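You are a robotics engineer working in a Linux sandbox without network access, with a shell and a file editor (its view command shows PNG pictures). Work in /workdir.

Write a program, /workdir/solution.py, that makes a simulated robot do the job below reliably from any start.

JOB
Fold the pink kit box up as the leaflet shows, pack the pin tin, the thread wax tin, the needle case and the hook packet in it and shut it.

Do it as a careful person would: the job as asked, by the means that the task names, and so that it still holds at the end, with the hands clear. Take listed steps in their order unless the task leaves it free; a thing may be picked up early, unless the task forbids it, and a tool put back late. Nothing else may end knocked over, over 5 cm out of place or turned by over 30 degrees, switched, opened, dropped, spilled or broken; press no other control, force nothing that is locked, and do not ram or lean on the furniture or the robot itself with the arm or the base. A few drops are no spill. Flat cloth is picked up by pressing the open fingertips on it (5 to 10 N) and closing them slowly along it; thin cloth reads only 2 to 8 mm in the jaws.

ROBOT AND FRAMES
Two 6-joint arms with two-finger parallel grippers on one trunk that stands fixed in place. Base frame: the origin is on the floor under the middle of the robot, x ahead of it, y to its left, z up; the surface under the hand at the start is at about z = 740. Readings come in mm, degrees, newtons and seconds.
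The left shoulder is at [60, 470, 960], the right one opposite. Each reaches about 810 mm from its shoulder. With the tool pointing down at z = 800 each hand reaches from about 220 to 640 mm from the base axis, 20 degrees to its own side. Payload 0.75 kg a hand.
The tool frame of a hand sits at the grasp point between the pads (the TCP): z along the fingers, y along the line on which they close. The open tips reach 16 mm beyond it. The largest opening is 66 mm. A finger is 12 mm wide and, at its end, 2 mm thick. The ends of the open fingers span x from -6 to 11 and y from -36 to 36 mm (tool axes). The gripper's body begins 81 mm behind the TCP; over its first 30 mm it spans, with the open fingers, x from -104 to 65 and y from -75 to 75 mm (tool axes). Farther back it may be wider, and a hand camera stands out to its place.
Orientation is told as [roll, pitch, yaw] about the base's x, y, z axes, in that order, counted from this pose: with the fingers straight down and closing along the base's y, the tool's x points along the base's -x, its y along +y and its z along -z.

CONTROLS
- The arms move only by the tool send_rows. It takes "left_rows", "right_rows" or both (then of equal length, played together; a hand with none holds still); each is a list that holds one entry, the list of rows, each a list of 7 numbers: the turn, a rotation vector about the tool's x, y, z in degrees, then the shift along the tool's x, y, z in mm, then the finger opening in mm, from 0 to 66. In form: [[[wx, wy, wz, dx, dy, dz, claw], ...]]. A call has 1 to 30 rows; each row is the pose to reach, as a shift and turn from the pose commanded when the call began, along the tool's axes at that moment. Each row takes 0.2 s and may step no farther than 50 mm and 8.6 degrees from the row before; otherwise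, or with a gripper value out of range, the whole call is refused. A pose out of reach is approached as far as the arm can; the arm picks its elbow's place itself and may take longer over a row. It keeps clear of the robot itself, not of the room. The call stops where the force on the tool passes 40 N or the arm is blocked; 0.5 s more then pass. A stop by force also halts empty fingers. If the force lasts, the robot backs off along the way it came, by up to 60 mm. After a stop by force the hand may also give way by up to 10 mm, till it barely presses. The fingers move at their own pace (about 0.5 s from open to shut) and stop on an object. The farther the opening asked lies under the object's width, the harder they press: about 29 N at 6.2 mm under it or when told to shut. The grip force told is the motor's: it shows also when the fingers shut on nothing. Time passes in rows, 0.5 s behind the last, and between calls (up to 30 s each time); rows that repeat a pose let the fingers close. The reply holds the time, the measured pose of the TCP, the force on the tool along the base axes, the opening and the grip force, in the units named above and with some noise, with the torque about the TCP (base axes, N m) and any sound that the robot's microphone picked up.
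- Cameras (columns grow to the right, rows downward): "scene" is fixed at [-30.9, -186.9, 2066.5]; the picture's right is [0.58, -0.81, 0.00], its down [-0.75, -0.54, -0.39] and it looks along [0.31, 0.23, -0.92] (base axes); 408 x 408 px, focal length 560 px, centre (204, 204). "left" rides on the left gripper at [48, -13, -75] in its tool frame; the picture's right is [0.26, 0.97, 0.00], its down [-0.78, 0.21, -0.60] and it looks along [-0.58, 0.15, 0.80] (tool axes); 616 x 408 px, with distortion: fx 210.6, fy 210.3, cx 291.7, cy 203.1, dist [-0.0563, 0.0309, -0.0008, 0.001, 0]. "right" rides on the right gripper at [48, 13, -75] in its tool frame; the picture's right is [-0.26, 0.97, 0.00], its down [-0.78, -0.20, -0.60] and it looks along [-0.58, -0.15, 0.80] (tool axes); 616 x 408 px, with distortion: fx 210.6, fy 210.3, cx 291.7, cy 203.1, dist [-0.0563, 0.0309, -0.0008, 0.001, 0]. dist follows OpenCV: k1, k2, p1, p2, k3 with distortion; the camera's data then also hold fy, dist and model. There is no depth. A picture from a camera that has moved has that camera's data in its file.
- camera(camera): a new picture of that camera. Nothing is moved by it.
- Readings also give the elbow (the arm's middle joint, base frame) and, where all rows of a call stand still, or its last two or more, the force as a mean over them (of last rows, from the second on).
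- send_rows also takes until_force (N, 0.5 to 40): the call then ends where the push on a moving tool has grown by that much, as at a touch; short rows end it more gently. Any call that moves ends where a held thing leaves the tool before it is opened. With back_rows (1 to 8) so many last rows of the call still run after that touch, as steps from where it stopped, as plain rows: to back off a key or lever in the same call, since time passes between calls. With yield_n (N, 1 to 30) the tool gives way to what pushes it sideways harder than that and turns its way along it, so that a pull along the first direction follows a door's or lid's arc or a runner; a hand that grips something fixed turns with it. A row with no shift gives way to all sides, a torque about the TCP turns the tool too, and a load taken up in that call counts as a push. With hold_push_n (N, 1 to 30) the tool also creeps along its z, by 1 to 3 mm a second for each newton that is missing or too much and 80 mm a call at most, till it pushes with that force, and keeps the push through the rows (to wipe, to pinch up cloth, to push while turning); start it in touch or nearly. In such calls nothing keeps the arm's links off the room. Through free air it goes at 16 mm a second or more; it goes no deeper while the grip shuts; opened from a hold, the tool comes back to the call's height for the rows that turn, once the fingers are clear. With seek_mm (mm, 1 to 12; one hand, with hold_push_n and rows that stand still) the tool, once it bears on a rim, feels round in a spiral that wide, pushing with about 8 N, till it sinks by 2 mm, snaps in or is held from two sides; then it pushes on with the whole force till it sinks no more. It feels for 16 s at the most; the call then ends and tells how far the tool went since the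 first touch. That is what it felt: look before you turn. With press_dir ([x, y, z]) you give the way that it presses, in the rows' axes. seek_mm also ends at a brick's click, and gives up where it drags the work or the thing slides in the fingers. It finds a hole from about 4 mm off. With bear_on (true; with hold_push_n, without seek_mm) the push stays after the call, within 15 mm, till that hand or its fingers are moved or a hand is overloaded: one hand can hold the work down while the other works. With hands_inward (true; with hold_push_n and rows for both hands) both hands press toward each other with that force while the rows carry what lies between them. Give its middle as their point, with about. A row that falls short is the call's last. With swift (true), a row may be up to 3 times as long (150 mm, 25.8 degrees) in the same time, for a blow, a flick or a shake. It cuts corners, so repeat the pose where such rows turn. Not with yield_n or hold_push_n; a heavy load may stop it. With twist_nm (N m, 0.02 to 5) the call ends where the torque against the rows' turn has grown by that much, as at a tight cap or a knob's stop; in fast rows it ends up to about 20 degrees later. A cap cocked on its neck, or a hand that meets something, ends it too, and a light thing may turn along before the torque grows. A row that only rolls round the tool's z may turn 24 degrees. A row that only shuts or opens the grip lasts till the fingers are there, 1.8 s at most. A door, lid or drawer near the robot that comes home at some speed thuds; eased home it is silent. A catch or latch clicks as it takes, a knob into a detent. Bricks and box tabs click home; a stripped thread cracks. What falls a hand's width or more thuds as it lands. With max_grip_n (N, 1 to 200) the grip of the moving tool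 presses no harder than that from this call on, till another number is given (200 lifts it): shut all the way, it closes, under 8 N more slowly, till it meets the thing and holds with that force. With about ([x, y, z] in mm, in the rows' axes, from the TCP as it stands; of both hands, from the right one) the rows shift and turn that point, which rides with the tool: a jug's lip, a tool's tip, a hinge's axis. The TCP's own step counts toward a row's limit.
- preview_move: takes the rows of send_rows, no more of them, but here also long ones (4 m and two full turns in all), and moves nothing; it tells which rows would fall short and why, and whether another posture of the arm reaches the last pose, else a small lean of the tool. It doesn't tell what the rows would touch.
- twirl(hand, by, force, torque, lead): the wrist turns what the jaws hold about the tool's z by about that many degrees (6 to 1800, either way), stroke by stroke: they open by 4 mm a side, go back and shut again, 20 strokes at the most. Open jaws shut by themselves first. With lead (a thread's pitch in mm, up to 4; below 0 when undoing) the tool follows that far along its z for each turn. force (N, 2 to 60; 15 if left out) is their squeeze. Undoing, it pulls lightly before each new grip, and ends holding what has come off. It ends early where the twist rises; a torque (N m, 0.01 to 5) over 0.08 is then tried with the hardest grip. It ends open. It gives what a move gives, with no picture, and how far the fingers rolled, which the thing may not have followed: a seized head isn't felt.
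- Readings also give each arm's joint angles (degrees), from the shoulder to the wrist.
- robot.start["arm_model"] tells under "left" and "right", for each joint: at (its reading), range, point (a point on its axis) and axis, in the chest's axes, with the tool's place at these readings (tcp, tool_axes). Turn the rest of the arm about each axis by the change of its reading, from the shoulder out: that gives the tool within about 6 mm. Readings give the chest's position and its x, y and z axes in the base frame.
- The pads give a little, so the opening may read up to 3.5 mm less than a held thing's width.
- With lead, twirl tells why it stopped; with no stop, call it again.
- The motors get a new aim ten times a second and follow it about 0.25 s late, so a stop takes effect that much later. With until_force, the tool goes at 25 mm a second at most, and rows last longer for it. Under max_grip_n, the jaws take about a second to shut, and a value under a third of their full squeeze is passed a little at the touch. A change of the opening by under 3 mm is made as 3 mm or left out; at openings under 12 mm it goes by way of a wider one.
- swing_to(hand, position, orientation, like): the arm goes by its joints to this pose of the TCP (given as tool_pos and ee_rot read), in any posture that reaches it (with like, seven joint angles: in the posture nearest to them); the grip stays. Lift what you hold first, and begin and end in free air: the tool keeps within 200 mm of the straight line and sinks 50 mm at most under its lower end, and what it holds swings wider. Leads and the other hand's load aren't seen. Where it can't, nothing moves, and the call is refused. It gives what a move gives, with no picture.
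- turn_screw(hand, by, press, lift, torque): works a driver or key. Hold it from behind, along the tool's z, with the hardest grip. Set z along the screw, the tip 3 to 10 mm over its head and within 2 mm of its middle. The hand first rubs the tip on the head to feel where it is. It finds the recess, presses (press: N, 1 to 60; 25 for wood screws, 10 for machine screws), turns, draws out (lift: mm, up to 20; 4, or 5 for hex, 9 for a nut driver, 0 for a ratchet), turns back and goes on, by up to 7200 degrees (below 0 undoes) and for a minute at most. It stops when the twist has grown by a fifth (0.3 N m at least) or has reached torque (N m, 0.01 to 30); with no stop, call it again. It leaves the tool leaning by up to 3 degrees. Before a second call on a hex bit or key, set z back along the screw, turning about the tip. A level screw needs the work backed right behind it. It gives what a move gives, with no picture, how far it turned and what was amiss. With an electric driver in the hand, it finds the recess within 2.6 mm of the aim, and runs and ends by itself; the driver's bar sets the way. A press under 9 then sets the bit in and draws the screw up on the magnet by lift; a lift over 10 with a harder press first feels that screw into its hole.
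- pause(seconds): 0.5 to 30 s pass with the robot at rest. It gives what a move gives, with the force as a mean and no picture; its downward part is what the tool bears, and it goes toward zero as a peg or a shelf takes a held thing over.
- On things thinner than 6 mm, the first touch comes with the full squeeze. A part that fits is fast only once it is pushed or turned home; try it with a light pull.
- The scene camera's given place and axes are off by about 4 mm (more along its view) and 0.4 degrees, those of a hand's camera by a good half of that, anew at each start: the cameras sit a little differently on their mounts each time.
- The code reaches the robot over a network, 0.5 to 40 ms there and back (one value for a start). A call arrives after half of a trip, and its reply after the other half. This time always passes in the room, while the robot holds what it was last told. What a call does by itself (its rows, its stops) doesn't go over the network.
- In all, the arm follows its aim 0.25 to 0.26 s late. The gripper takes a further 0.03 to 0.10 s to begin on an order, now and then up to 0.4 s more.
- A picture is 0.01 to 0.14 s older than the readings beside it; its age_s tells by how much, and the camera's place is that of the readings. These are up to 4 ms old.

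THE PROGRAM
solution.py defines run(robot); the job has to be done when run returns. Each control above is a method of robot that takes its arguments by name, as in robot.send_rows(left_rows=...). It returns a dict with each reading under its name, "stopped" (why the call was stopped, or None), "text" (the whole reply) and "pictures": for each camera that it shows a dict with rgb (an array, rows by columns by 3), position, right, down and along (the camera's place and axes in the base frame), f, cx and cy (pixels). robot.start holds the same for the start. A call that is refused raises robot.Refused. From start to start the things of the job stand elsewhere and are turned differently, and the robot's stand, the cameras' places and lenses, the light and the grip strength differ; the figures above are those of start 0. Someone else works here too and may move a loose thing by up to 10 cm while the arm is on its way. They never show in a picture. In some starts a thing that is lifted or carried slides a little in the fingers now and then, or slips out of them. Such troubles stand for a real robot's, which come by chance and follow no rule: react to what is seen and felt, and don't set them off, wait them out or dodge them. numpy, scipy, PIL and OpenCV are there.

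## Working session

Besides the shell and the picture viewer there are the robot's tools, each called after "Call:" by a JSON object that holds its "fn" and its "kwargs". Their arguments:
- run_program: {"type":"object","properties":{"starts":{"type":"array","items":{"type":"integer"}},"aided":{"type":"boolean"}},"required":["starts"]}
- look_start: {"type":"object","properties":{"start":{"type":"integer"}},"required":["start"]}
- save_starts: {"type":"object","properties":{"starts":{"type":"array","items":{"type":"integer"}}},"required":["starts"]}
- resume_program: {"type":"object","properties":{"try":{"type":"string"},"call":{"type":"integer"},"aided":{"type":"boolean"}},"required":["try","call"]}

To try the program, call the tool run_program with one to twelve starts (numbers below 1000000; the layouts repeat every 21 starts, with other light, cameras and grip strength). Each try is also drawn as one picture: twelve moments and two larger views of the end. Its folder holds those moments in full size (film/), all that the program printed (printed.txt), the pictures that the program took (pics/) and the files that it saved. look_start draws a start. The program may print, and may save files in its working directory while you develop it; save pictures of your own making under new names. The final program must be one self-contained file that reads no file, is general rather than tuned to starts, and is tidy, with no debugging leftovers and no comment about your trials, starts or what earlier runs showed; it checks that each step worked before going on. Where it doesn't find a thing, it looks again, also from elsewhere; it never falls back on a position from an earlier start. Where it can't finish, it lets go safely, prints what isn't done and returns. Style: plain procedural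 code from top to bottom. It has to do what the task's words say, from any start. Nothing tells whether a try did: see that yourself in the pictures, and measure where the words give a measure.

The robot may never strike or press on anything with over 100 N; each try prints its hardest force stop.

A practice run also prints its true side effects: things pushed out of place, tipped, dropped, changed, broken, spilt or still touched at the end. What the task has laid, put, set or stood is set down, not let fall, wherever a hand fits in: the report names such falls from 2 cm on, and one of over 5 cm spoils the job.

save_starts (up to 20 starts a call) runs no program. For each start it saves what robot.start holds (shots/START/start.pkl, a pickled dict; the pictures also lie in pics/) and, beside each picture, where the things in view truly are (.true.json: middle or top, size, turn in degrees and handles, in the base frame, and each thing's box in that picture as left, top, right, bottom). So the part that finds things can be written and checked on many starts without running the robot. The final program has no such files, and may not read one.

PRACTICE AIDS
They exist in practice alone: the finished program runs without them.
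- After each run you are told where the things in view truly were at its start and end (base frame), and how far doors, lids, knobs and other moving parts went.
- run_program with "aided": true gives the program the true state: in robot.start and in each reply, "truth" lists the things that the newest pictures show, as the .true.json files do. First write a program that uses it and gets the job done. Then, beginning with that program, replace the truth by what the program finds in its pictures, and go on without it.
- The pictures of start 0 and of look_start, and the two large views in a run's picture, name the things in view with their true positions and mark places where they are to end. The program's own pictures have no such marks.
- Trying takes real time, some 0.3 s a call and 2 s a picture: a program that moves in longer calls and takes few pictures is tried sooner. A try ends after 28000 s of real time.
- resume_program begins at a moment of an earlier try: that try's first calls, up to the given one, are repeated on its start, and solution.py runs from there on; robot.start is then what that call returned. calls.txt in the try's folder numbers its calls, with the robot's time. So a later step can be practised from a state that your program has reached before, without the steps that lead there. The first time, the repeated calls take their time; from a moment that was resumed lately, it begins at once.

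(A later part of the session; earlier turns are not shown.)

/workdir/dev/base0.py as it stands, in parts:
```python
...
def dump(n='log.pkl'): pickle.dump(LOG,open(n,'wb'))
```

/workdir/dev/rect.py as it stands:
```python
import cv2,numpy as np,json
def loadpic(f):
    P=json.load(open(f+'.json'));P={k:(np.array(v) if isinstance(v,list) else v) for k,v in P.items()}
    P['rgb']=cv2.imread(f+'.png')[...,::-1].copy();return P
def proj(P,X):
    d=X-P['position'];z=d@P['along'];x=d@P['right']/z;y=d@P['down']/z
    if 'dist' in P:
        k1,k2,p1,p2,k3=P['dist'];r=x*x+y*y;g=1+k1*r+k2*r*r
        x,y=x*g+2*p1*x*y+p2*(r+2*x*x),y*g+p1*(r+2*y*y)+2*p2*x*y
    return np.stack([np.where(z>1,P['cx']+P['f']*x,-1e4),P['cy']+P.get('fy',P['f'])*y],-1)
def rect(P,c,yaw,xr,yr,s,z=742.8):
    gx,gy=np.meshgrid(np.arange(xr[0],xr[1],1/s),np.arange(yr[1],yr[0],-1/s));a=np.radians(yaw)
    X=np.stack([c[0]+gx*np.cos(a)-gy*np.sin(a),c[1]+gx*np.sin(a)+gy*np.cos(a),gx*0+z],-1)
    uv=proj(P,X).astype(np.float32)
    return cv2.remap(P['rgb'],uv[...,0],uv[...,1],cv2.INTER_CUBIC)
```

View /workdir/view/a.png

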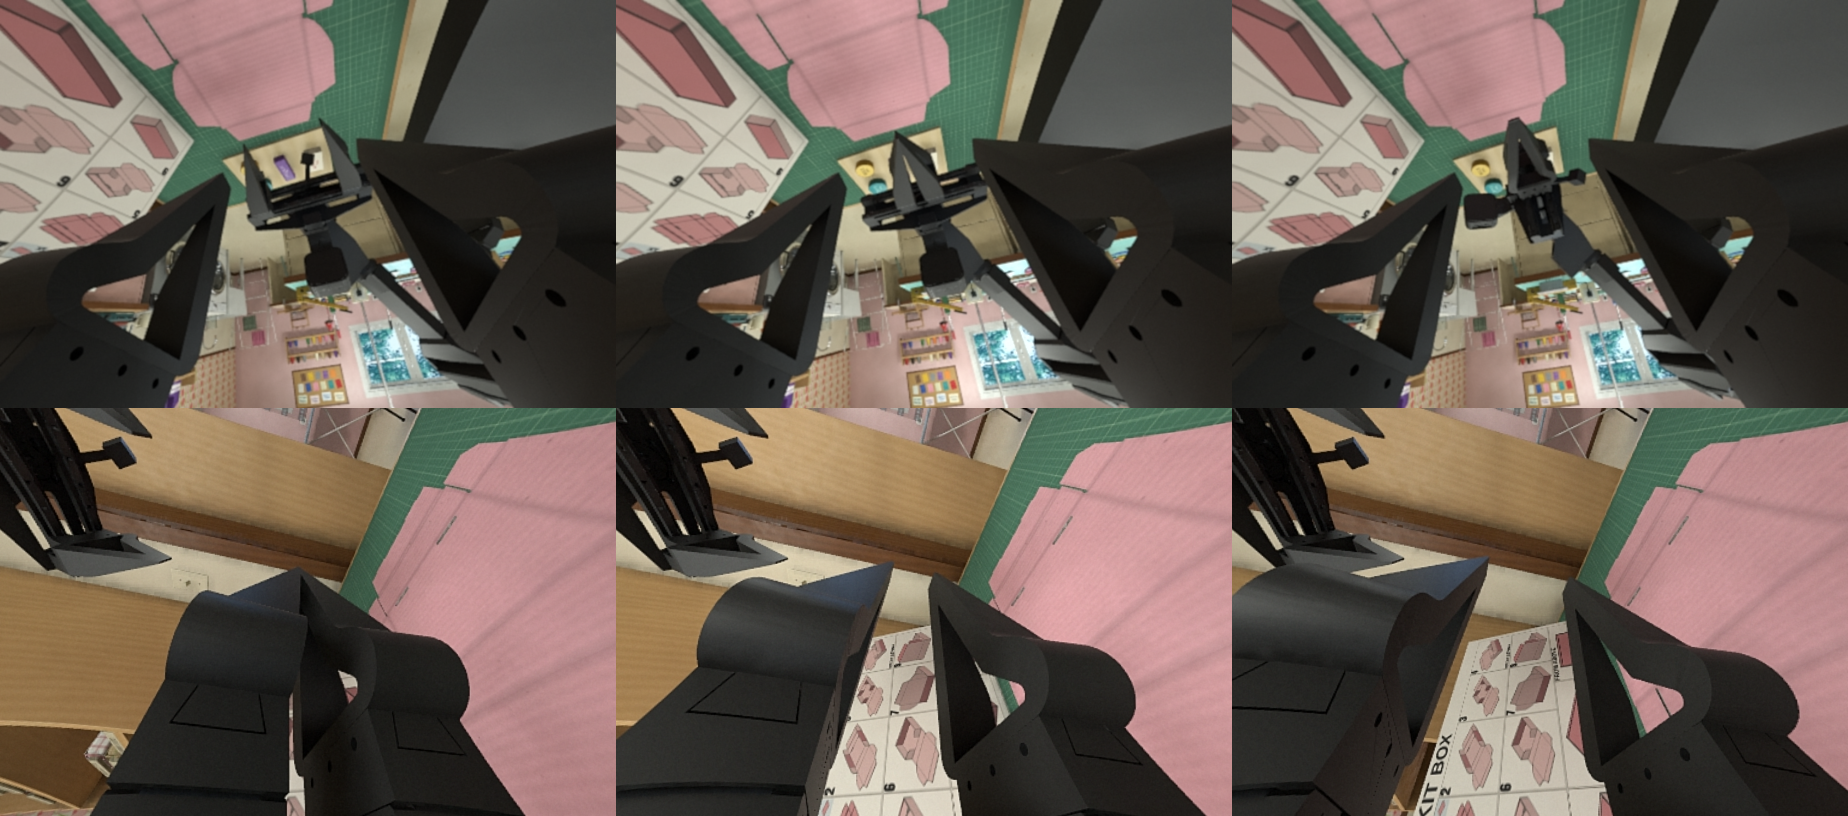

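```bash
cd /workdir; python3 - <<'E'
import sys;sys.path.insert(0,'dev')
from rect import *
import pickle
np.set_printoptions(precision=2,suppress=True,linewidth=200)
for i in range(20):
    s=pickle.load(open(f'shots/{i}/start.pkl','rb'));T={}
    for c in ['scene','left','right']:
        for t in json.load(open(f'shots/{i}/pics/000_{c}.true.json'))['things']: T[t['name']]=t
    o=[]
    for c in('scene','left','right'):
        im=s['pictures'][c]['rgb'].astype(float);im=cv2.GaussianBlur(im,(0,0),1.2)
        r,g,b=im[...,0]+1,im[...,1]+1,im[...,2]+1
        G=(g>1.25*r)&(g>50)&(g>b*1.05);gm=np.median(im[G],0)
        P=s['pictures'][c];R=rect(P,T['pink kit box']['centre'],T['pink kit box']['yaw'],(-70,70),(-100,230),.5).reshape(-1,3).astype(float)
        k=(R[:,0]>100)&(R[:,0]>1.15*R[:,1]);pm=np.median(R[k],0) if k.sum()>50 else np.ones(3)
        o.append(f'{c[0]} g{gm.astype(int)} p{pm.astype(int)} {np.log(pm[[0,2]]/pm[1]/(gm[[0,2]]/gm[1]))}')
    if i%2==0 or i>16: print(i,*o)
E
```

```text
0 s g[ 69 107  88] p[204 159 167] [0.68 0.24] l g[ 76 113  91] p[208 153 156] [0.71 0.24] r g[ 74 109  88] p[213 158 162] [0.68 0.24]
2 s g[ 69 104  84] p[188 141 145] [0.7  0.24] l g[ 83 128 105] p[227 171 178] [0.71 0.23] r g[ 73 111  92] p[199 149 156] [0.71 0.24]
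4 s g[60 86 68] p[154 107 108] [0.73 0.24] l g[ 80 120  96] p[206 151 153] [0.71 0.24] r g[67 96 77] p[179 126 127] [0.72 0.23]
6 s g[60 89 68] p[172 125 123] [0.7  0.26] l g[ 82 118  90] p[223 158 153] [0.7  0.24] r g[ 73 101  75] p[199 136 130] [0.71 0.25]
8 s g[68 98 76] p[199 143 141] [0.7  0.24] l g[ 73 112  91] p[194 145 149] [0.72 0.24] r g[ 75 116  93] p[210 160 163] [0.71 0.24]
10 s g[66 96 72] p[194 139 135] [0.71 0.25] l g[ 69 108  85] p[180 136 137] [0.72 0.25] r g[ 64 101  82] p[191 148 153] [0.71 0.24]
12 s g[64 94 74] p[195 145 145] [0.69 0.25] l g[ 83 126  98] p[234 177 177] [0.7  0.24] r g[60 96 78] p[187 148 152] [0.71 0.24]
14 s g[ 68 105  82] p[173 129 128] [0.72 0.24] l g[ 78 120  93] p[191 142 140] [0.72 0.23] r g[ 64 104  83] p[176 137 140] [0.73 0.24]
16 s g[ 75 120 100] p[209 165 175] [0.7  0.24] l g[ 77 128 108] p[207 170 182] [0.71 0.24] r g[62 99 80] p[199 155 162] [0.71 0.25]
17 s g[ 66 100  77] p[187 141 140] [0.7  0.25] l g[ 66 103  83] p[179 135 140] [0.73 0.24] r g[62 95 76] p[188 140 143] [0.72 0.25]
18 s g[66 93 70] p[194 135 134] [0.7  0.27] l g[ 69 103  81] p[183 134 135] [0.7  0.25] r g[55 85 67] p[179 136 137] [0.72 0.24]
19 s g[65 98 81] p[203 152 160] [0.7  0.24] l g[ 77 116  94] p[217 163 169] [0.7  0.24] r g[60 96 82] p[189 149 162] [0.7  0.24]
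```

```bash
cd /workdir; cat > dev/v0.py <<'E'
import numpy as np, cv2
from scipy.spatial import cKDTree
from scipy.spatial.transform import Rotation as Rot
TABLE=740.; CARD=2.8
def whole(half): return half+[(-x,y) for x,y in half[::-1]]
PANELS={'base':(None,None,None,whole([(96.4,-71.6),(96.4,71.6)])),
 'front':('base',(0,-71.6),(0,-1),whole([(96.4,-119.7),(96.4,-71.6)])),
 'top':('front',(0,-119.7),(0,-1),whole([(93,-126.4),(93,-119.7)])),
 'inner':('top',(0,-126.4),(0,-1),whole([(36,-171),(37,-173.5),(70,-173.5),(71,-171),(93,-171),(93,-126.4)])),
 'back':('base',(0,71.6),(0,1),whole([(96.4,71.6),(96.4,119.7)])),
 'lid':('back',(0,119.7),(0,1),whole([(92,119.7),(92,252.7)])),
 'flap':('lid',(0,252.7),(0,1),whole([(88,252.7),(77,292)]))}
for s,n in((-1,'-'),(1,'+')):
    m=lambda P:[(s*x,y) for x,y in P][::s]
    PANELS['side'+n]=('base',(s*96.4,0),(s,0),m([(96.4,-68.3),(144.4,-68.3),(144.4,68.3),(96.4,68.3)]))
    PANELS['fear'+n]=('side'+n,(0,-68.3),(0,-1),m([(99,-126.4),(133,-126.4),(143,-108),(143,-68.3),(99,-68.3)]))
    PANELS['bear'+n]=('side'+n,(0,68.3),(0,1),m([(99,68.3),(143,68.3),(143,104),(133,122.5),(99,122.5)]))
    PANELS['wing'+n]=('lid',(s*92,0),(s,0),m([(92,123),(105,128),(117,140),(132,170),(132,230),(92,245)]))
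NAMES=list(PANELS)
def build():
    lab=np.full((1000,640),-1,np.int16);S=[]
    for i,n in enumerate(NAMES):
        P=np.array(PANELS[n][3],float)
        cv2.fillPoly(lab,[np.round((P+[160,190])*2*16).astype(np.int32)],i,shift=4)
        for a,b in zip(P,np.roll(P,-1,0)):
            L=np.linalg.norm(b-a);t=(b-a)/L;k=max(1,int(L/2))
            S+=[(i,*(a+(b-a)*(j+.5)/k),*t) for j in range(k)]
    S=np.array(S);z=np.zeros((len(S),1))
    return lab,S[:,0].astype(int),np.hstack([S[:,1:3],z]),np.hstack([S[:,3:5],z])
LAB,EID,EP,ET=build()
def frames(ang):
    R=np.zeros((len(NAMES),3,3));t=np.zeros((len(NAMES),3))
    for i,n in enumerate(NAMES):
        par,piv,d,_=PANELS[n]
        if par is None: R[i]=np.eye(3);t[i]=[0,0,CARD/2];continue
        j=NAMES.index(par);Q=cv2.Rodrigues(np.array([d[1],-d[0],0.])*np.radians(ang.get(n,0)))[0];c=np.array([*piv,0])
        R[i]=R[j]@Q;t[i]=t[j]+R[j]@(c-Q@c)
    return R,t
def cast(F,o,D):
    depth=np.full(len(D),np.inf)
    for i in range(len(NAMES)):
        c=(o-F[1][i])@F[0][i];d=D@F[0][i]
        for z in(-CARD/2,CARD/2):
            k=(z-c[2])/np.where(abs(d[:,2])<1e-9,1e-9,d[:,2]);xy=c[:2]+k[:,None]*d[:,:2]
            u=np.clip(np.round((xy[:,0]+160)*2),0,639).astype(int);v=np.clip(np.round((xy[:,1]+190)*2),0,999).astype(int)
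            depth=np.where((LAB[v,u]==i)&(k>0),np.minimum(depth,k),depth)
    return depth
def colours(P):
    im=cv2.GaussianBlur(P['rgb'].astype(np.float32),(0,0),.9)+2
    a=np.log(im[...,0]/im[...,1]);b=np.log(im[...,2]/im[...,1]);g=im[...,1]
    mat=(a<-.25)&(a>-.65)&(b<-.1)&(b>-.45)&(g>50)
    if mat.sum()>1500: a-=np.median(a[mat])+.44;b-=np.median(b[mat])+.23
    return im,a,b
def edges(P):
    im,a,b=colours(P);g=im[...,1]
    pink=(a>.14)&(a<.6)&(b>-.12)&(b<.13)&(im[...,0]>75);green=(a<-.17)&(b<-.08)&(g>35)
    r=im[...,0];gx=cv2.Sobel(r,cv2.CV_32F,1,0)/8;gy=cv2.Sobel(r,cv2.CV_32F,0,1)/8;m=np.hypot(gx,gy)
    v,u=np.nonzero(m[4:-4,4:-4]>2.5);u=u+4;v=v+4;n=-np.stack([gx[v,u],gy[v,u]],1)/m[v,u,None];uv=np.stack([u,v],1).astype(float)
    from scipy.ndimage import map_coordinates as mc
    at=lambda I,k,o=1: mc(I,(uv+k*n).T[::-1],order=o,mode='nearest')
    m0,m1,m2=at(m,-1),m[v,u],at(m,1);peak=(m1>m0)&(m1>=m2)
    off=np.where(peak,.5*(m0-m2)/np.minimum(m0-2*m1+m2,-1e-6),0)
    pi=at(pink,-2.5,0);out=peak&pi&at(green,2.5,0)&(m1>6);inn=peak&pi&at(pink,2.5,0)&at(pink,4,0)&at(pink,-4,0)
    uv=uv+off[:,None]*n
    res=[]
    for k in(out,inn):
        p=rays(P,uv[k]);t=rays(P,uv[k]+np.stack([-n[k,1],n[k,0]],1))-p;t/=np.linalg.norm(t,axis=1,keepdims=True)
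        res.append((p,np.stack([t[:,1],-t[:,0]],1)))
    return res
def rays(P,uv):
    if len(uv)==0: return np.zeros((0,2))
    K=np.array([[P['f'],0,P['cx']-.5],[0,P.get('fy',P['f']),P['cy']-.5],[0,0,1]])
    return cv2.undistortPointsIter(np.array(uv,float).reshape(-1,1,2),K,np.array(P.get('dist',np.zeros(5))),None,None,(3,15,1e-4)).reshape(-1,2)
def cam(P):
    return np.array(P['position'],float),Rot.from_matrix(np.stack([P['right'],P['down'],P['along']],1)).as_matrix()
def contour(F,o,C,f):
    R,t=F[0][EID],F[1][EID];c=np.einsum('nij,ni->nj',R,o-t)-EP
    nout=np.stack([ET[:,1],-ET[:,0],0*ET[:,0]],1)
    L=EP.copy();L[:,2]=CARD/2*np.sign(c[:,2])*np.where((c*nout).sum(1)>0,-1,1)
    X=(np.einsum('nij,nj->ni',R,L)+t-o)@C;T=np.einsum('nij,nj->ni',R,ET)@C
    z=np.maximum(X[:,2:],1);p=X[:,:2]/z;d=T[:,:2]-p*T[:,2:];d/=np.linalg.norm(d,axis=1,keepdims=True)+1e-9
    n=np.stack([-d[:,1],d[:,0]],1)*np.sign(c[:,2:])
    k=np.nonzero((X[:,2]>20)&(abs(p)<2.2).all(1))[0]
    q=p[k]+n[k]*1.5/f;dep=cast(F,o,np.c_[q,np.ones(len(q))]@C.T)
    return k,L[k],p[k],n[k],np.isinf(dep),dep>X[k,2]-8
def fit_cam(P,o,C,ang={},scales=(30,20,12,8,5,3,2,1.5,1,1),E=None):
    (ep,en),_=E or edges(P);f=P['f'];F=frames(ang);o0,C0=o.copy(),C.copy()
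    for s in scales:
        k,L,p,n,out,vis=contour(F,o,C,f);k,L,p,n=k[out],L[out],p[out],n[out]
        dist,j=cKDTree(np.c_[p*f,n*(3*s+6)]).query(np.c_[ep*f,en*(3*s+6)])
        X=np.einsum('nij,nj->ni',F[0][EID[k[j]]],L[j])+F[1][EID[k[j]]];N=n[j]
        good=dist<3*s+6
        for it in range(2):
            Y=(X-o)@C;pp=Y[:,:2]/Y[:,2:];r=((pp-ep)*N).sum(1)*f
            g=np.c_[N,-(N*pp).sum(1)]*f/Y[:,2:]@C.T
            J=np.c_[-g,np.cross(g,X-o)*np.pi/180];w=good/(1+(r/s)**2)**2/(s*s*20)
            Pr=np.diag([1/20**2]*3+[1/5**2]*3);x0=np.r_[o-o0,Rot.from_matrix(C@C0.T).as_rotvec(degrees=True)]
            H=J.T@(J*w[:,None])+Pr;dx=-np.linalg.solve(H,J.T@(w*r)+Pr@x0)
            o=o+dx[:3];C=Rot.from_rotvec(dx[3:],degrees=True).as_matrix()@C
    inl=good&(abs(r)<2)
    return o,C,dict(n=len(ep),inl=inl.sum(),rms=np.sqrt(np.mean(r[inl]**2)),sd=np.sqrt(np.diag(np.linalg.inv(H))),ep=ep,en=en)
E
cat > dev/cal0.py <<'E'
import sys;sys.path.insert(0,'dev')
from v0 import *
import pickle,time
np.set_printoptions(precision=1,suppress=True,linewidth=200)
L=pickle.load(open('runs/005_start9/log.pkl','rb'))
a=np.radians(-.2);B=np.array([[np.cos(a),-np.sin(a),0],[np.sin(a),np.cos(a),0],[0,0,1]]);b=np.array([448.3,-71,740])
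pts=[];out=[];t0=time.time()
for i,l in enumerate(L):
    P=l['pic'];o0,C0=cam(P)
    if l['tag']: continue
    o,C,I=fit_cam(P,(o0-b)@B,B.T@C0)
    if I['inl']>.8*I['n'] and l['h']!='scene':
        D=np.c_[I['ep'],np.ones(I['n'])]@C.T
        N=np.c_[I['en'],-(I['en']*I['ep']).sum(1)]@C.T
        z=np.where(N[:,2]>0,CARD,0)
        X=o+D*((z-o[2])/D[:,2])[:,None];pts.append(X[np.linalg.norm(X-o,axis=1)<260])
    ow,Cw=B@o+b,B@C;out.append((i,ow,Cw,I['inl'],I['n'],I['sd']))
    if '-v' in sys.argv: print(i,l['h'],I['n'],I['inl'],round(I['rms'],2),ow-o0,Rot.from_matrix(Cw@C0.T).as_rotvec(degrees=True),I['sd'])
print(time.time()-t0)
pickle.dump(out,open('view/cal005.pkl','wb'))
X=np.vstack(pts);np.save('view/pts.npy',X);s=3.6
im=np.full((int(160*s),int(490*s),3),255,np.uint8)
for n in NAMES:
    if '-' in n: continue
    Pp=np.array(PANELS[n][3]);cv2.polylines(im,[np.round(np.c_[(Pp[:,1]+185)*s,Pp[:,0]*s]).astype(np.int32)],True,(0,0,255))
for x,y,z in X:
    u,v=int(round((y+185)*s)),int(round(abs(x)*s))
    if 0<=u<im.shape[1] and 0<=v<im.shape[0]: im[v,u]=(0,0,0) if x>0 else (0,160,0)
cv2.imwrite('view/a.png',im)
E
python3 dev/cal0.py -v
```

```text
0 scene 571 571 0.33 [-8.5 -2.8 -0.6] [-0.3 -0.5 -0.3] [15.7 17.9  7.7  0.7  0.7  0.3]
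1 right 512 479 0.6 [ 5.1 -8.1  5.1] [0.6 3.  3. ] [1.2 1.4 1.8 0.2 0.5 0.3]
2 right 584 464 0.4 [ 5.7 -4.7  5. ] [0.5 3.8 1.5] [1.8 2.5 1.7 0.3 0.4 0.4]
3 right 716 639 0.5 [ 7.5 -5.   4.9] [-2.2  3.7 -1.2] [2.8 1.3 0.5 0.2 0.5 0.2]
4 right 738 713 0.53 [ 8.9 -5.1  4.1] [1.  2.9 3.1] [1.8 1.4 0.7 0.2 0.3 0.1]
5 right 613 492 0.19 [ 5.  -2.5  2.9] [2.1 2.9 2. ] [2.8 3.6 1.1 0.3 0.4 0.4]
6 right 409 409 0.24 [ 8.9 -6.3  2.6] [-2.7  2.8  0.3] [6.  8.7 1.3 1.2 1.  0.7]
7 right 711 573 0.39 [ 5.1 -0.5  4.5] [0.1 3.4 2.4] [3.2 1.1 1.5 0.2 0.8 0.2]
8 right 555 551 0.48 [ 6.3 -4.   7.5] [-2.5  3.3 -0.4] [4.7 2.2 1.  0.4 0.9 0.2]
9 right 746 658 0.64 [ 4.7 -7.8  2.5] [-3.1  2.5 -1. ] [2.1 1.4 1.1 0.3 0.4 0.2]
10 right 532 462 0.31 [ 7.1 -3.1  3.1] [-2.2  3.8  1.1] [6.5 2.8 3.3 0.6 1.3 0.5]
11 right 935 878 0.45 [ 5.9 -9.1  2. ] [-1.5  3.6  1.8] [1.8 1.2 1.6 0.2 0.4 0.1]
12 right 735 505 0.49 [ 3.  -4.7  0.7] [-2.5  2.1 -0.5] [4.9 2.  1.7 0.6 0.9 0.7]
13 right 629 542 0.57 [ 6.7 -4.7  4.7] [-1.5  3.9 -0. ] [2.8 1.4 2.  0.3 0.7 0.1]
14 right 577 577 0.23 [  4.2 -13.6   2.1] [-2.3  3.3 -0.4] [5.4 4.  0.5 0.3 1.  0.3]
15 right 584 448 0.57 [ 5.7 -7.9 -2.9] [-2.8  1.7 -1.2] [3.7 5.3 6.8 0.8 1.3 0.5]
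16 right 516 440 0.46 [ 5.1 -7.5  4.2] [0.3 2.3 2.6] [2.8 1.6 2.  0.2 0.6 0.3]
17 right 722 630 0.54 [4.6 2.8 3.2] [2.1 1.4 2.7] [1.8 1.3 0.6 0.2 0.4 0.2]
18 right 593 523 0.66 [ 9.9 -7.5  0.4] [-2.9  2.5 -2.1] [3.  3.  2.4 0.4 0.7 0.3]
19 right 937 913 0.54 [ 5.4 -8.8  1.5] [-0.4  2.8  2.2] [1.6 2.1 0.6 0.3 0.4 0.1]
20 right 580 557 0.52 [ 7.4 -8.5  5.3] [-1.7  2.9 -0.6] [2.3 1.8 0.8 0.3 0.5 0.2]
21 right 516 430 0.52 [10.5 -4.9  1.3] [-3.2  2.4 -1.9] [1.4 1.2 2.4 0.4 0.6 0.6]
22 right 889 822 0.62 [ 3.9 -3.4  3.6] [-0.   2.7  2. ] [0.7 0.8 0.6 0.1 0.2 0.1]
23 left 956 955 0.51 [2.1 4.4 6.7] [-0.3  1.4 -0.3] [1.  1.2 1.  0.2 0.3 0.1]
24 left 374 370 0.36 [2.1 2.8 8.4] [-0.7  0.3  0.3] [1.6 1.7 1.7 0.3 0.4 0.3]
25 left 649 649 0.52 [1.7 4.  4.3] [-0.3  2.1  0.1] [2.1 1.1 1.8 0.2 0.5 0.2]
26 left 525 523 0.5 [4.6 0.8 6.1] [-0.8  1.4 -0.7] [3.  2.3 2.5 0.7 0.7 0.3]
27 left 680 527 0.23 [2.7 3.7 5.5] [-0.8  1.7 -1. ] [7.1 3.4 0.6 0.4 1.2 0.3]
28 left 635 618 0.36 [ 1.2 -2.4  4. ] [-1.2  1.5 -1.3] [3.7 3.1 2.3 0.9 0.6 0.5]
29 left 993 952 0.54 [3.9 2.4 5.9] [-0.2  1.2  0.3] [0.8 0.6 0.8 0.2 0.2 0.1]
30 left 772 746 0.49 [4.6 3.  7.7] [-1.2  1.  -1.1] [2.4 2.7 0.7 0.3 0.4 0.2]
31 left 689 681 0.35 [ 4.6 -3.2  7. ] [-0.8  2.7 -0.4] [6.5 3.5 0.7 0.7 1.2 0.3]
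32 left 674 597 0.42 [5.3 4.5 5.8] [-0.3  1.9 -0.5] [5.6 1.8 3.5 0.2 1.2 0.3]
33 left 524 524 0.36 [ 2.3 -5.2  6.7] [-1.1  1.5 -0.9] [6.3 4.2 2.1 1.  1.2 0.4]
34 left 576 563 0.39 [2.9 4.2 5.2] [-0.5  0.2  0.8] [6.2 4.2 2.3 0.6 0.5 1. ]
35 left 669 631 0.56 [1.  5.4 4. ] [-1.2  0.9  0.4] [2.9 1.5 1.2 0.4 0.5 0.2]
36 left 735 720 0.54 [7.5 4.9 9.1] [-2.3  0.2 -0.4] [2.4 1.1 0.7 0.2 0.5 0.1]
37 left 481 471 0.35 [-0.3 -4.1  5.7] [-0.3  1.2  0. ] [2.5 1.9 1.4 0.7 0.6 0.4]
38 left 671 643 0.45 [0.2 5.1 4.4] [-1.7  0.2  0.3] [1.6 0.8 0.6 0.3 0.3 0.2]
39 left 703 693 0.78 [1.2 4.7 4.7] [-1.   1.4  0. ] [1.  0.5 0.6 0.1 0.3 0.1]
40 left 723 612 0.51 [2.2 3.2 5.1] [-0.9  0.3  0.6] [0.7 0.5 0.7 0.1 0.2 0.1]
41 left 844 840 0.45 [-2.3  3.   5.8] [-1.9  1.3 -0.6] [3.2 1.4 1.  0.3 0.6 0.1]
42 left 526 518 0.37 [-0.3  3.   4.9] [-0.3  1.5  0.1] [1.7 1.8 0.6 0.2 0.3 0.3]
43 left 768 767 0.46 [5.5 2.3 7.7] [-1.4 -0.2 -0.5] [1.2 1.  1.3 0.2 0.3 0.1]
44 left 506 481 0.64 [2.7 0.5 8.4] [-1.2  1.6  0.3] [2.5 0.9 1.8 0.3 0.7 0.2]
48 scene 356 356 0.33 [-3.4 -3.  -0.7] [-0.3 -0.3 -0.4] [17.5 18.8  8.4  0.7  0.7  0.4]
4.761842727661133
```

View /workdir/view/a.png

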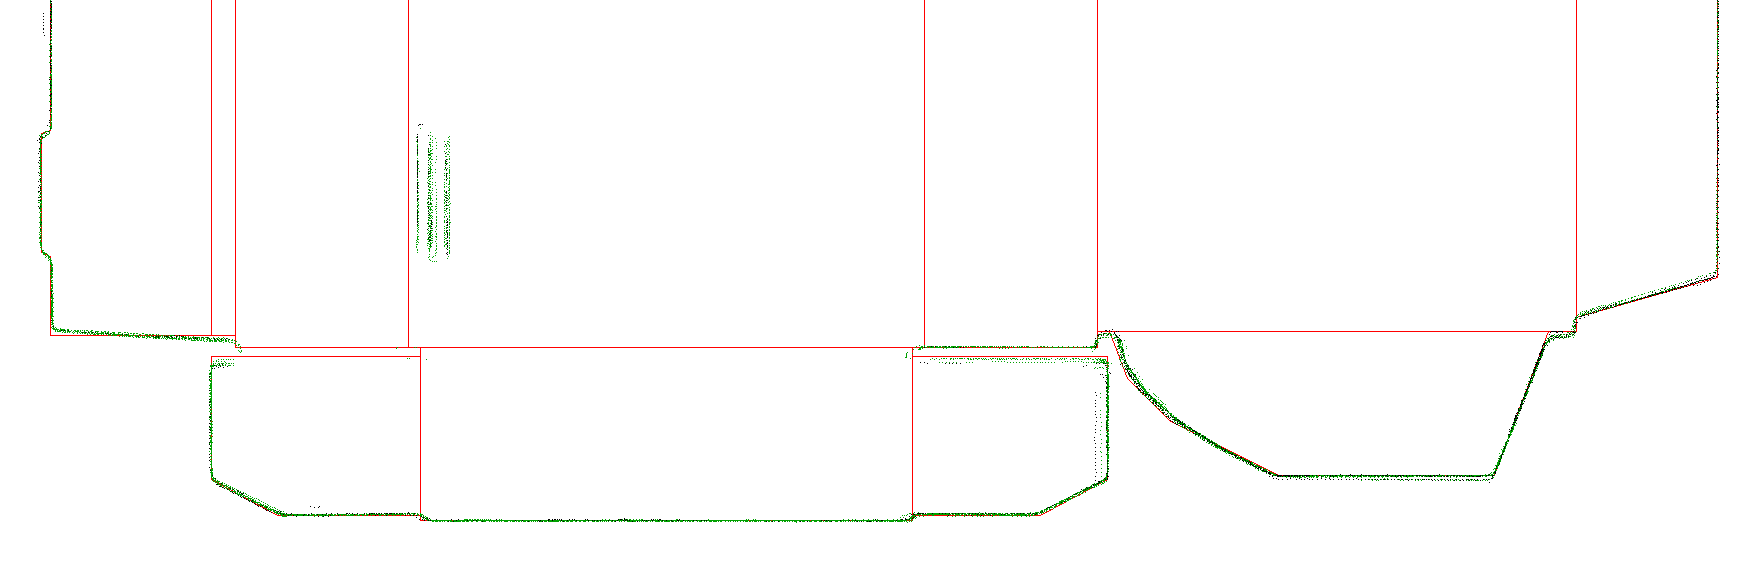

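```bash
cd /workdir; python3 - <<'E'
s=open('dev/v0.py').read()
s=s.replace("whole([(93,-126.4),(93,-119.7)])","whole([(94.2,-126.4),(94.6,-119.7)])")
s=s.replace("[(36,-171),(37,-173.5),(70,-173.5),(71,-171),(93,-171),(93,-126.4)]","[(36,-170.9),(37.7,-173.7),(69.8,-173.7),(71.5,-170.9),(91.4,-170.9),(94.2,-126.4)]")
s=s.replace("[(99,-126.4),(133,-126.4),(143,-108),(143,-68.3),(99,-68.3)]","[(99.7,-126.6),(133,-126.6),(142.9,-106.7),(142.9,-68.3),(99.7,-68.3)]")
s=s.replace("[(99,68.3),(143,68.3),(143,104),(133,122.5),(99,122.5)]","[(99.7,68.3),(142.9,68.3),(142.9,103.3),(133,122.6),(99.7,122.6)]")
s=s.replace("[(92,123),(105,128),(117,140),(132,170),(132,230),(92,245)]","[(92,124.3),(102,127.5),(109.5,132.7),(116,140),(132.2,171),(132.2,229.6),(92,245.8)]")
s=s.replace("whole([(88,252.7),(77,292)])","whole([(87.8,252.7),(76.3,292.2)])")
s=s.replace("ep=ep,en=en)","ep=ep,en=en,H=H-Pr)")
open('dev/v0.py','w').write(s)
s=open('dev/cal0.py').read().replace("I['sd']))\n","I['H']))\n");open('dev/cal0.py','w').write(s)
E
python3 dev/cal0.py
cat > dev/cal1.py <<'E'
import sys;sys.path.insert(0,'dev')
from v0 import *
import pickle
from scipy.optimize import least_squares
np.set_printoptions(precision=2,suppress=True,linewidth=200)
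L=pickle.load(open('runs/005_start9/log.pkl','rb'));O=pickle.load(open('view/cal005.pkl','rb'))
def Ry(a): c,s=np.cos(a),np.sin(a);return np.array([[c,0,s],[0,1,0],[-s,0,c]])
def Rz(a): c,s=np.cos(a),np.sin(a);return np.array([[c,-s,0],[s,c,0],[0,0,1]])
def chain(h,q):
    s=1 if h=='right' else -1;q=np.radians(q);p=np.array([60,-470.*s,960]);R=np.eye(3);A=[];Pp=[]
    for j,(ax,off) in enumerate((('z',[0,0,0]),('y',[59.55,0,300]),('y',[0,0,300]),('z',[0,0,0]),('y',[0,0,199.7]),('z',[0,0,0]))):
        A.append(R[:,2]*s if ax=='z' else R[:,1]);Pp.append(p);R=R@(Rz(s*q[j]) if ax=='z' else Ry(q[j]));p=p+R@off
    return p,R,np.array(A),np.array(Pp)
def grav(h,q):
    p,R,A,P=chain(h,q);ms=[(1,(P[1]+P[2])/2,.8),(2,(P[2]+P[4])/2,.85),(5,p+R@[-12,0,-125],.8)]
    return np.array([sum(np.cross(c-P[j],[0,0,-9.81e-3*m])@A[j] for k,c,m in ms if k>=j) for j in range(6)])
for h in('right','left'):
    D=[]
    for i,o,C,inl,n,H in O:
        if L[i]['h']!=h: continue
        q=np.delete(L[i]['read'][h+'_joint angles'],2);p,R,A,P=chain(h,q);o0,C0=cam(L[i]['pic'])
        J=np.r_[np.cross(A,o0-P).T*np.pi/180,A.T];e=np.r_[o-o0,Rot.from_matrix(C@C0.T).as_rotvec(degrees=True)]
        W=np.linalg.inv(np.linalg.inv(H+1e-6*np.eye(6))*.5+np.diag([.3]*3+[.1]*3)**2)
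        M=np.zeros((6,6));M[:3,:3]=R;M[3:,3:]=R
        D.append((J,e,np.linalg.cholesky(W).T,grav(h,q),M,q,p-o0))
    print(h,'fk',p-L[i]['read'][h+'_tool_pos'] if 0 else '')
    for mode in('off','off+k','off+k+b'):
        def mat(d):
            J,e,W,g,M,q,_=d;A=[J,M,np.eye(6)[:,:2],np.array([[-(q[0]*0),0,0,0,0,1]]).T]
            if 'k' in mode: A.append(J*g)
            if 'b' in mode: A.append(J*np.tanh(g/.05))
            return np.hstack(A)
        pr=np.r_[[3]*6,[2]*3,[.3]*3,.4,.4,.3,[1]*6,[1]*6][:mat(D[0]).shape[1]]
        A=np.vstack([d[2]@mat(d) for d in D]+[np.diag(1/pr)]);b=np.concatenate([d[2]@d[1] for d in D]+[0*pr])
        x=np.linalg.lstsq(A,b,rcond=None)[0];print(mode,'chi',np.sqrt(np.mean((A@x-b)**2)).round(2),x[:6],x[6:15],x[15:21],x[21:])
    for d in D:
        r=d[1]-mat(d)@x;Cj=np.eye(6)*.5**2;Sg=d[0]@Cj@d[0].T;K=Cj@d[0].T@np.linalg.inv(Sg+np.linalg.inv(d[2].T@d[2]));dq=K@r;rr=d[0]@dq
        print(d[5].round(0),d[3],dq,rr[:3]+np.cross(np.radians(rr[3:]),d[6]))
E
python3 dev/cal1.py
```

```text
5.400103330612183
right fk 
off chi 2.71 [-0.76  0.92 -0.96  0.01  3.92  0.08] [-0.33  0.99 -4.65  0.15 -0.06 -0.02  4.1   1.71  0.38] [] []
off+k chi 2.33 [-0.76  2.67 -2.37  0.04  3.88  0.15] [-0.32  0.78 -4.21  0.08 -0.09 -0.01  3.41  0.89  0.47] [-0.   -0.23  0.41  0.54 -0.22 -1.11] []
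off+k+b chi 2.28 [-0.76  2.4  -2.14  0.05  3.89  0.19] [-0.31  0.75 -4.2   0.08 -0.11 -0.01  3.41  0.92  0.5 ] [-0.   -0.22  0.42  0.05 -0.32 -0.17] [ 0.    0.27 -0.24  0.1   0.03 -0.15]
[ 47.  40.  90.  74.  26. -40.] [ 0.    7.98  3.18 -0.15 -0.    0.06] [-0.46 -0.29  0.5  -0.25  0.55 -0.13] [ 0.5  -4.1  -0.12]
[ 41.  36.  99.  52.  35. -42.] [ 0.    7.34  2.86 -0.18  0.04  0.04] [-0.27  0.11 -0.27  0.43  0.38  0.17] [1.63 0.11 0.86]
[ 43.  40.  68.  -7.  73. -31.] [ 0.    8.28  3.51  0.02  0.07 -0.01] [-0.01  0.27 -0.6   0.35  0.25 -0.04] [0.5  1.9  0.37]
[23. 40. 86. 60. 68. 60.] [ 0.    7.74  2.91 -0.33 -0.2   0.  ] [ 0.11  0.14 -0.56 -0.21  0.39  0.08] [0.37 1.28 1.33]
[  28.   32.  109.   76.   44. -132.] [ 0.    6.69  2.45 -0.28 -0.3  -0.01] [-0.19 -0.15  0.33 -0.15  0.06  0.38] [-0.8  -2.09 -0.38]
[ 46.  49.  44.   8. 102.  92.] [ 0.    8.8   3.45  0.02 -0.15 -0.02] [-0.02  0.12 -0.05 -0.02 -0.12 -0.27] [ 0.5   0.21 -0.94]
[22. 32. 93. 56. 49.  7.] [ 0.    7.42  3.19 -0.25 -0.01  0.06] [ 0.56  0.1  -0.17 -0.48 -0.38  0.47] [-1.3   3.31 -1.09]
[ 38.  52.  38.   2. 109. -50.] [ 0.    8.96  3.47 -0.09 -0.14  0.03] [ 0.16  0.05 -0.14  0.02  0.05  0.19] [-0.72  1.31  0.19]
[ 50.  28.  86.  -6.  68. -76.] [ 0.    7.18  3.32 -0.03  0.01 -0.  ] [-0.22  0.   -0.03  0.05  0.1  -0.16] [ 1.12 -1.29  0.14]
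[36. 26. 92. 16. 68. 69.] [ 0.    6.87  3.17 -0.06 -0.03 -0.  ] [ 0.24 -0.04 -0.05 -0.14  0.1  -0.32] [-1.02  0.98  0.43]
[49. 29. 90. 38. 32. 30.] [ 0.    7.49  3.49 -0.09  0.25  0.06] [-0.35 -0.29  0.15  0.41  0.61 -0.32] [ 0.36 -2.32  1.58]
[ 42.  44.  66. -16.  68. 118.] [ 0.    8.43  3.38  0.22 -0.03  0.01] [ 0.34 -0.02 -0.13 -0.07 -0.24 -0.45] [-0.71  3.56  0.94]
[32. 34. 84. 17. 64. 14.] [ 0.    7.63  3.24 -0.11  0.05  0.02] [-0.09  0.15 -0.08  0.27 -0.08  0.39] [ 0.55  0.37 -0.7 ]
[ 45.  46.  60.   7.  60. -59.] [ 0.    8.83  3.67 -0.13  0.19 -0.01] [-0.32 -0.15  0.2   0.25  0.31  0.03] [ 0.68 -2.9   0.21]
[ 46.  20. 105. -19.  45.  60.] [ 0.    6.34  3.11  0.16  0.13 -0.  ] [-0.1   0.07 -0.06 -0.16 -0.16 -0.29] [ 1.31 -0.12 -0.02]
[46. 32. 99. 73. 37. 42.] [ 0.    7.21  3.04 -0.2  -0.08  0.04] [-0.28 -0.54  0.61 -0.56  0.03 -0.13] [ 0.16 -3.96  0.72]
[ 33.  24. 116.  88.  32.  76.] [ 0.    6.1   2.53 -0.18 -0.21 -0.02] [ 0.3  -0.15 -0.08 -0.28 -0.25 -0.16] [-0.77  1.54  0.97]
[ 53.  30.  86. -16.  61.  78.] [ 0.    7.34  3.31  0.21  0.04 -0.  ] [-0.48 -0.03  0.13  0.47 -0.09 -0.11] [ 1.52 -2.29 -0.68]
[43. 33. 87. 51. 49. 42.] [ 0.    7.64  3.37 -0.23  0.05  0.05] [-0.13 -0.2   0.2   0.08  0.06 -0.11] [ 0.25 -1.14  0.86]
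[48. 53. 53.  6. 81. 65.] [ 0.    8.96  3.42  0.03 -0.04 -0.01] [-0.35 -0.13  0.16  0.82 -0.14 -0.14] [ 0.51 -0.12  0.74]
[ 52.  26. 108. -20.  42.  77.] [ 0.    6.4   2.68  0.16  0.04 -0.  ] [-0.39  0.38 -0.18  0.12 -0.01 -0.1 ] [ 1.93 -1.71 -2.13]
[ 36.  26. 111.  53.  40.  24.] [ 0.    6.36  2.67 -0.15 -0.01  0.04] [ 0.04 -0.34  0.3  -0.41 -0.23  0.03] [-0.48 -1.28  0.67]
left fk 
off chi 1.55 [-0.79  0.1  -0.12  2.13  0.67 -1.65] [ 1.82 -2.14 -5.21 -0.27  0.08  0.03  1.29 -0.35 -0.13] [] []
off+k chi 1.46 [-0.8   0.28 -0.68  2.13  0.55 -1.51] [ 1.72 -2.04 -4.41 -0.27  0.08  0.04  1.19 -0.47 -0.27] [-0.   -0.05  0.23  0.29  0.41 -1.58] []
off+k+b chi 1.41 [-0.8   0.3  -0.68  2.15  0.53 -1.45] [ 1.8  -2.08 -4.52 -0.28  0.06  0.04  1.25 -0.46 -0.3 ] [-0.   -0.05  0.25  0.48  0.57  0.  ] [-0.    0.03 -0.08 -0.06 -0.04 -0.31]
[55. 30. 85. 15. 48. 66.] [ 0.    7.53  3.45 -0.02  0.19  0.03] [-0.12 -0.36  0.47 -0.15  0.04 -0.02] [-0.    2.63  0.51]
[ 41.  41.  80.  57.  45. -16.] [ 0.    8.29  3.4  -0.26  0.04  0.07] [ 0.15 -0.16  0.21 -0.14 -0.13  0.34] [-1.33 -0.23  0.11]
[ 56.  27.  85.  -9.  62. -24.] [ 0.    7.32  3.49  0.03  0.15 -0.02] [-0.14  0.17 -0.22  0.11 -0.08  0.05] [ 1.35 -0.49 -0.29]
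[ 50.  30.  88.  14.  54. 117.] [ 0.    7.31  3.22 -0.03  0.03  0.  ] [ 0.06  0.01 -0.02 -0.25  0.03 -0.39] [ 0.08  0.2  -0.12]
[ 48.  40.  59.   6.  61. 129.] [0.   8.52 3.71 0.02 0.15 0.02] [ 0.05 -0.05  0.07  0.08  0.04 -0.11] [-0.85 -0.21 -0.01]
[ 49.  50.  50.   3.  99. 163.] [ 0.    8.64  3.27 -0.   -0.28 -0.01] [ 0.06 -0.09  0.08 -0.23 -0.08 -0.33] [0.22 0.13 0.32]
[ 45.  24. 107.  28.  22.  56.] [ 0.    6.59  3.   -0.01  0.26  0.05] [-0.08  0.03 -0.01 -0.09  0.04  0.2 ] [ 0.47  0.62 -0.32]
[47. 44. 55. 32. 71. 81.] [ 0.    8.72  3.69 -0.21  0.09  0.02] [ 0.06  0.05  0.02 -0.17 -0.09 -0.08] [ 0.02 -0.08 -0.85]
[39. 44. 50. -2. 88. 69.] [ 0.    8.65  3.62  0.11  0.02 -0.  ] [ 0.02  0.01 -0.08  0.1  -0.09  0.1 ] [ 0.14 -0.83  0.34]
[ 55.  34.  75.  -1.  55. 109.] [0.   7.92 3.56 0.09 0.14 0.03] [-0.31 -0.14  0.16  0.   -0.02 -0.32] [2.14 2.19 0.45]
[ 32.  44.  56.   8.  87. 105.] [ 0.    8.49  3.45  0.01 -0.09 -0.01] [ 0.31  0.1  -0.11 -0.11 -0.13  0.02] [-0.73 -2.41 -0.46]
[ 43.  31. 103.  89.  24. -73.] [ 0.    7.2   3.05 -0.16 -0.14  0.04] [-0.   -0.13  0.2  -0.17  0.01  0.08] [-0.77  0.75 -0.12]
[ 44.  29.  86.  26.  52. -64.] [ 0.    7.45  3.46 -0.24  0.13  0.  ] [-0.11 -0.03  0.05  0.24 -0.19  0.24] [ 0.85 -0.08  0.38]
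[31. 41. 80. 55. 60. 81.] [ 0.    8.04  3.16 -0.3  -0.11 -0.01] [ 0.06  0.06 -0.12  0.15  0.13 -0.45] [-0.38 -0.89  0.45]
[40. 43. 76.  4. 72. 66.] [ 0.    8.04  3.06  0.04 -0.08 -0.02] [ 0.08  0.02 -0.03  0.03  0.04  0.32] [-0.53 -0.57 -0.02]
[ 30.  39.  80.  32.  64. -82.] [ 0.    7.93  3.21 -0.31 -0.05  0.02] [ 0.08 -0.19  0.36 -0.08 -0.35  0.24] [-0.66  0.1  -0.26]
[ 34.  39.  79.   8.  55. -72.] [ 0.    8.    3.27 -0.13  0.09 -0.01] [ 0.01  0.17 -0.38 -0.01  0.42  0.08] [ 0.21 -0.31  0.15]
[ 45.  25. 114.  83.  19. -52.] [ 0.    6.43  2.81 -0.1  -0.06  0.05] [-0.17  0.02 -0.02 -0.02  0.34 -0.03] [0.18 0.33 0.15]
[ 36.  44.  50.   3. 100.  -9.] [ 0.    8.62  3.53 -0.05 -0.06  0.01] [-0.09 -0.05  0.1   0.29 -0.13  0.15] [-0.04 -0.25 -0.05]
[48. 49. 61. -1. 58. -8.] [ 0.    8.95  3.61 -0.01  0.22 -0.  ] [-0.06  0.09 -0.16  0.03  0.07 -0.06] [ 0.62  0.08 -0.06]
[ 34.  26. 106.  58.  48.  22.] [ 0.    6.58  2.89 -0.23 -0.07  0.05] [ 0.11  0.15 -0.2  -0.24  0.01 -0.42] [-0.08 -0.63 -0.64]
[39. 29. 98. 15. 48. 47.] [ 0.    6.97  3.02 -0.03  0.11  0.02] [-0.1  -0.13  0.11  0.38  0.    0.08] [-0.23 -0.    0.76]
```

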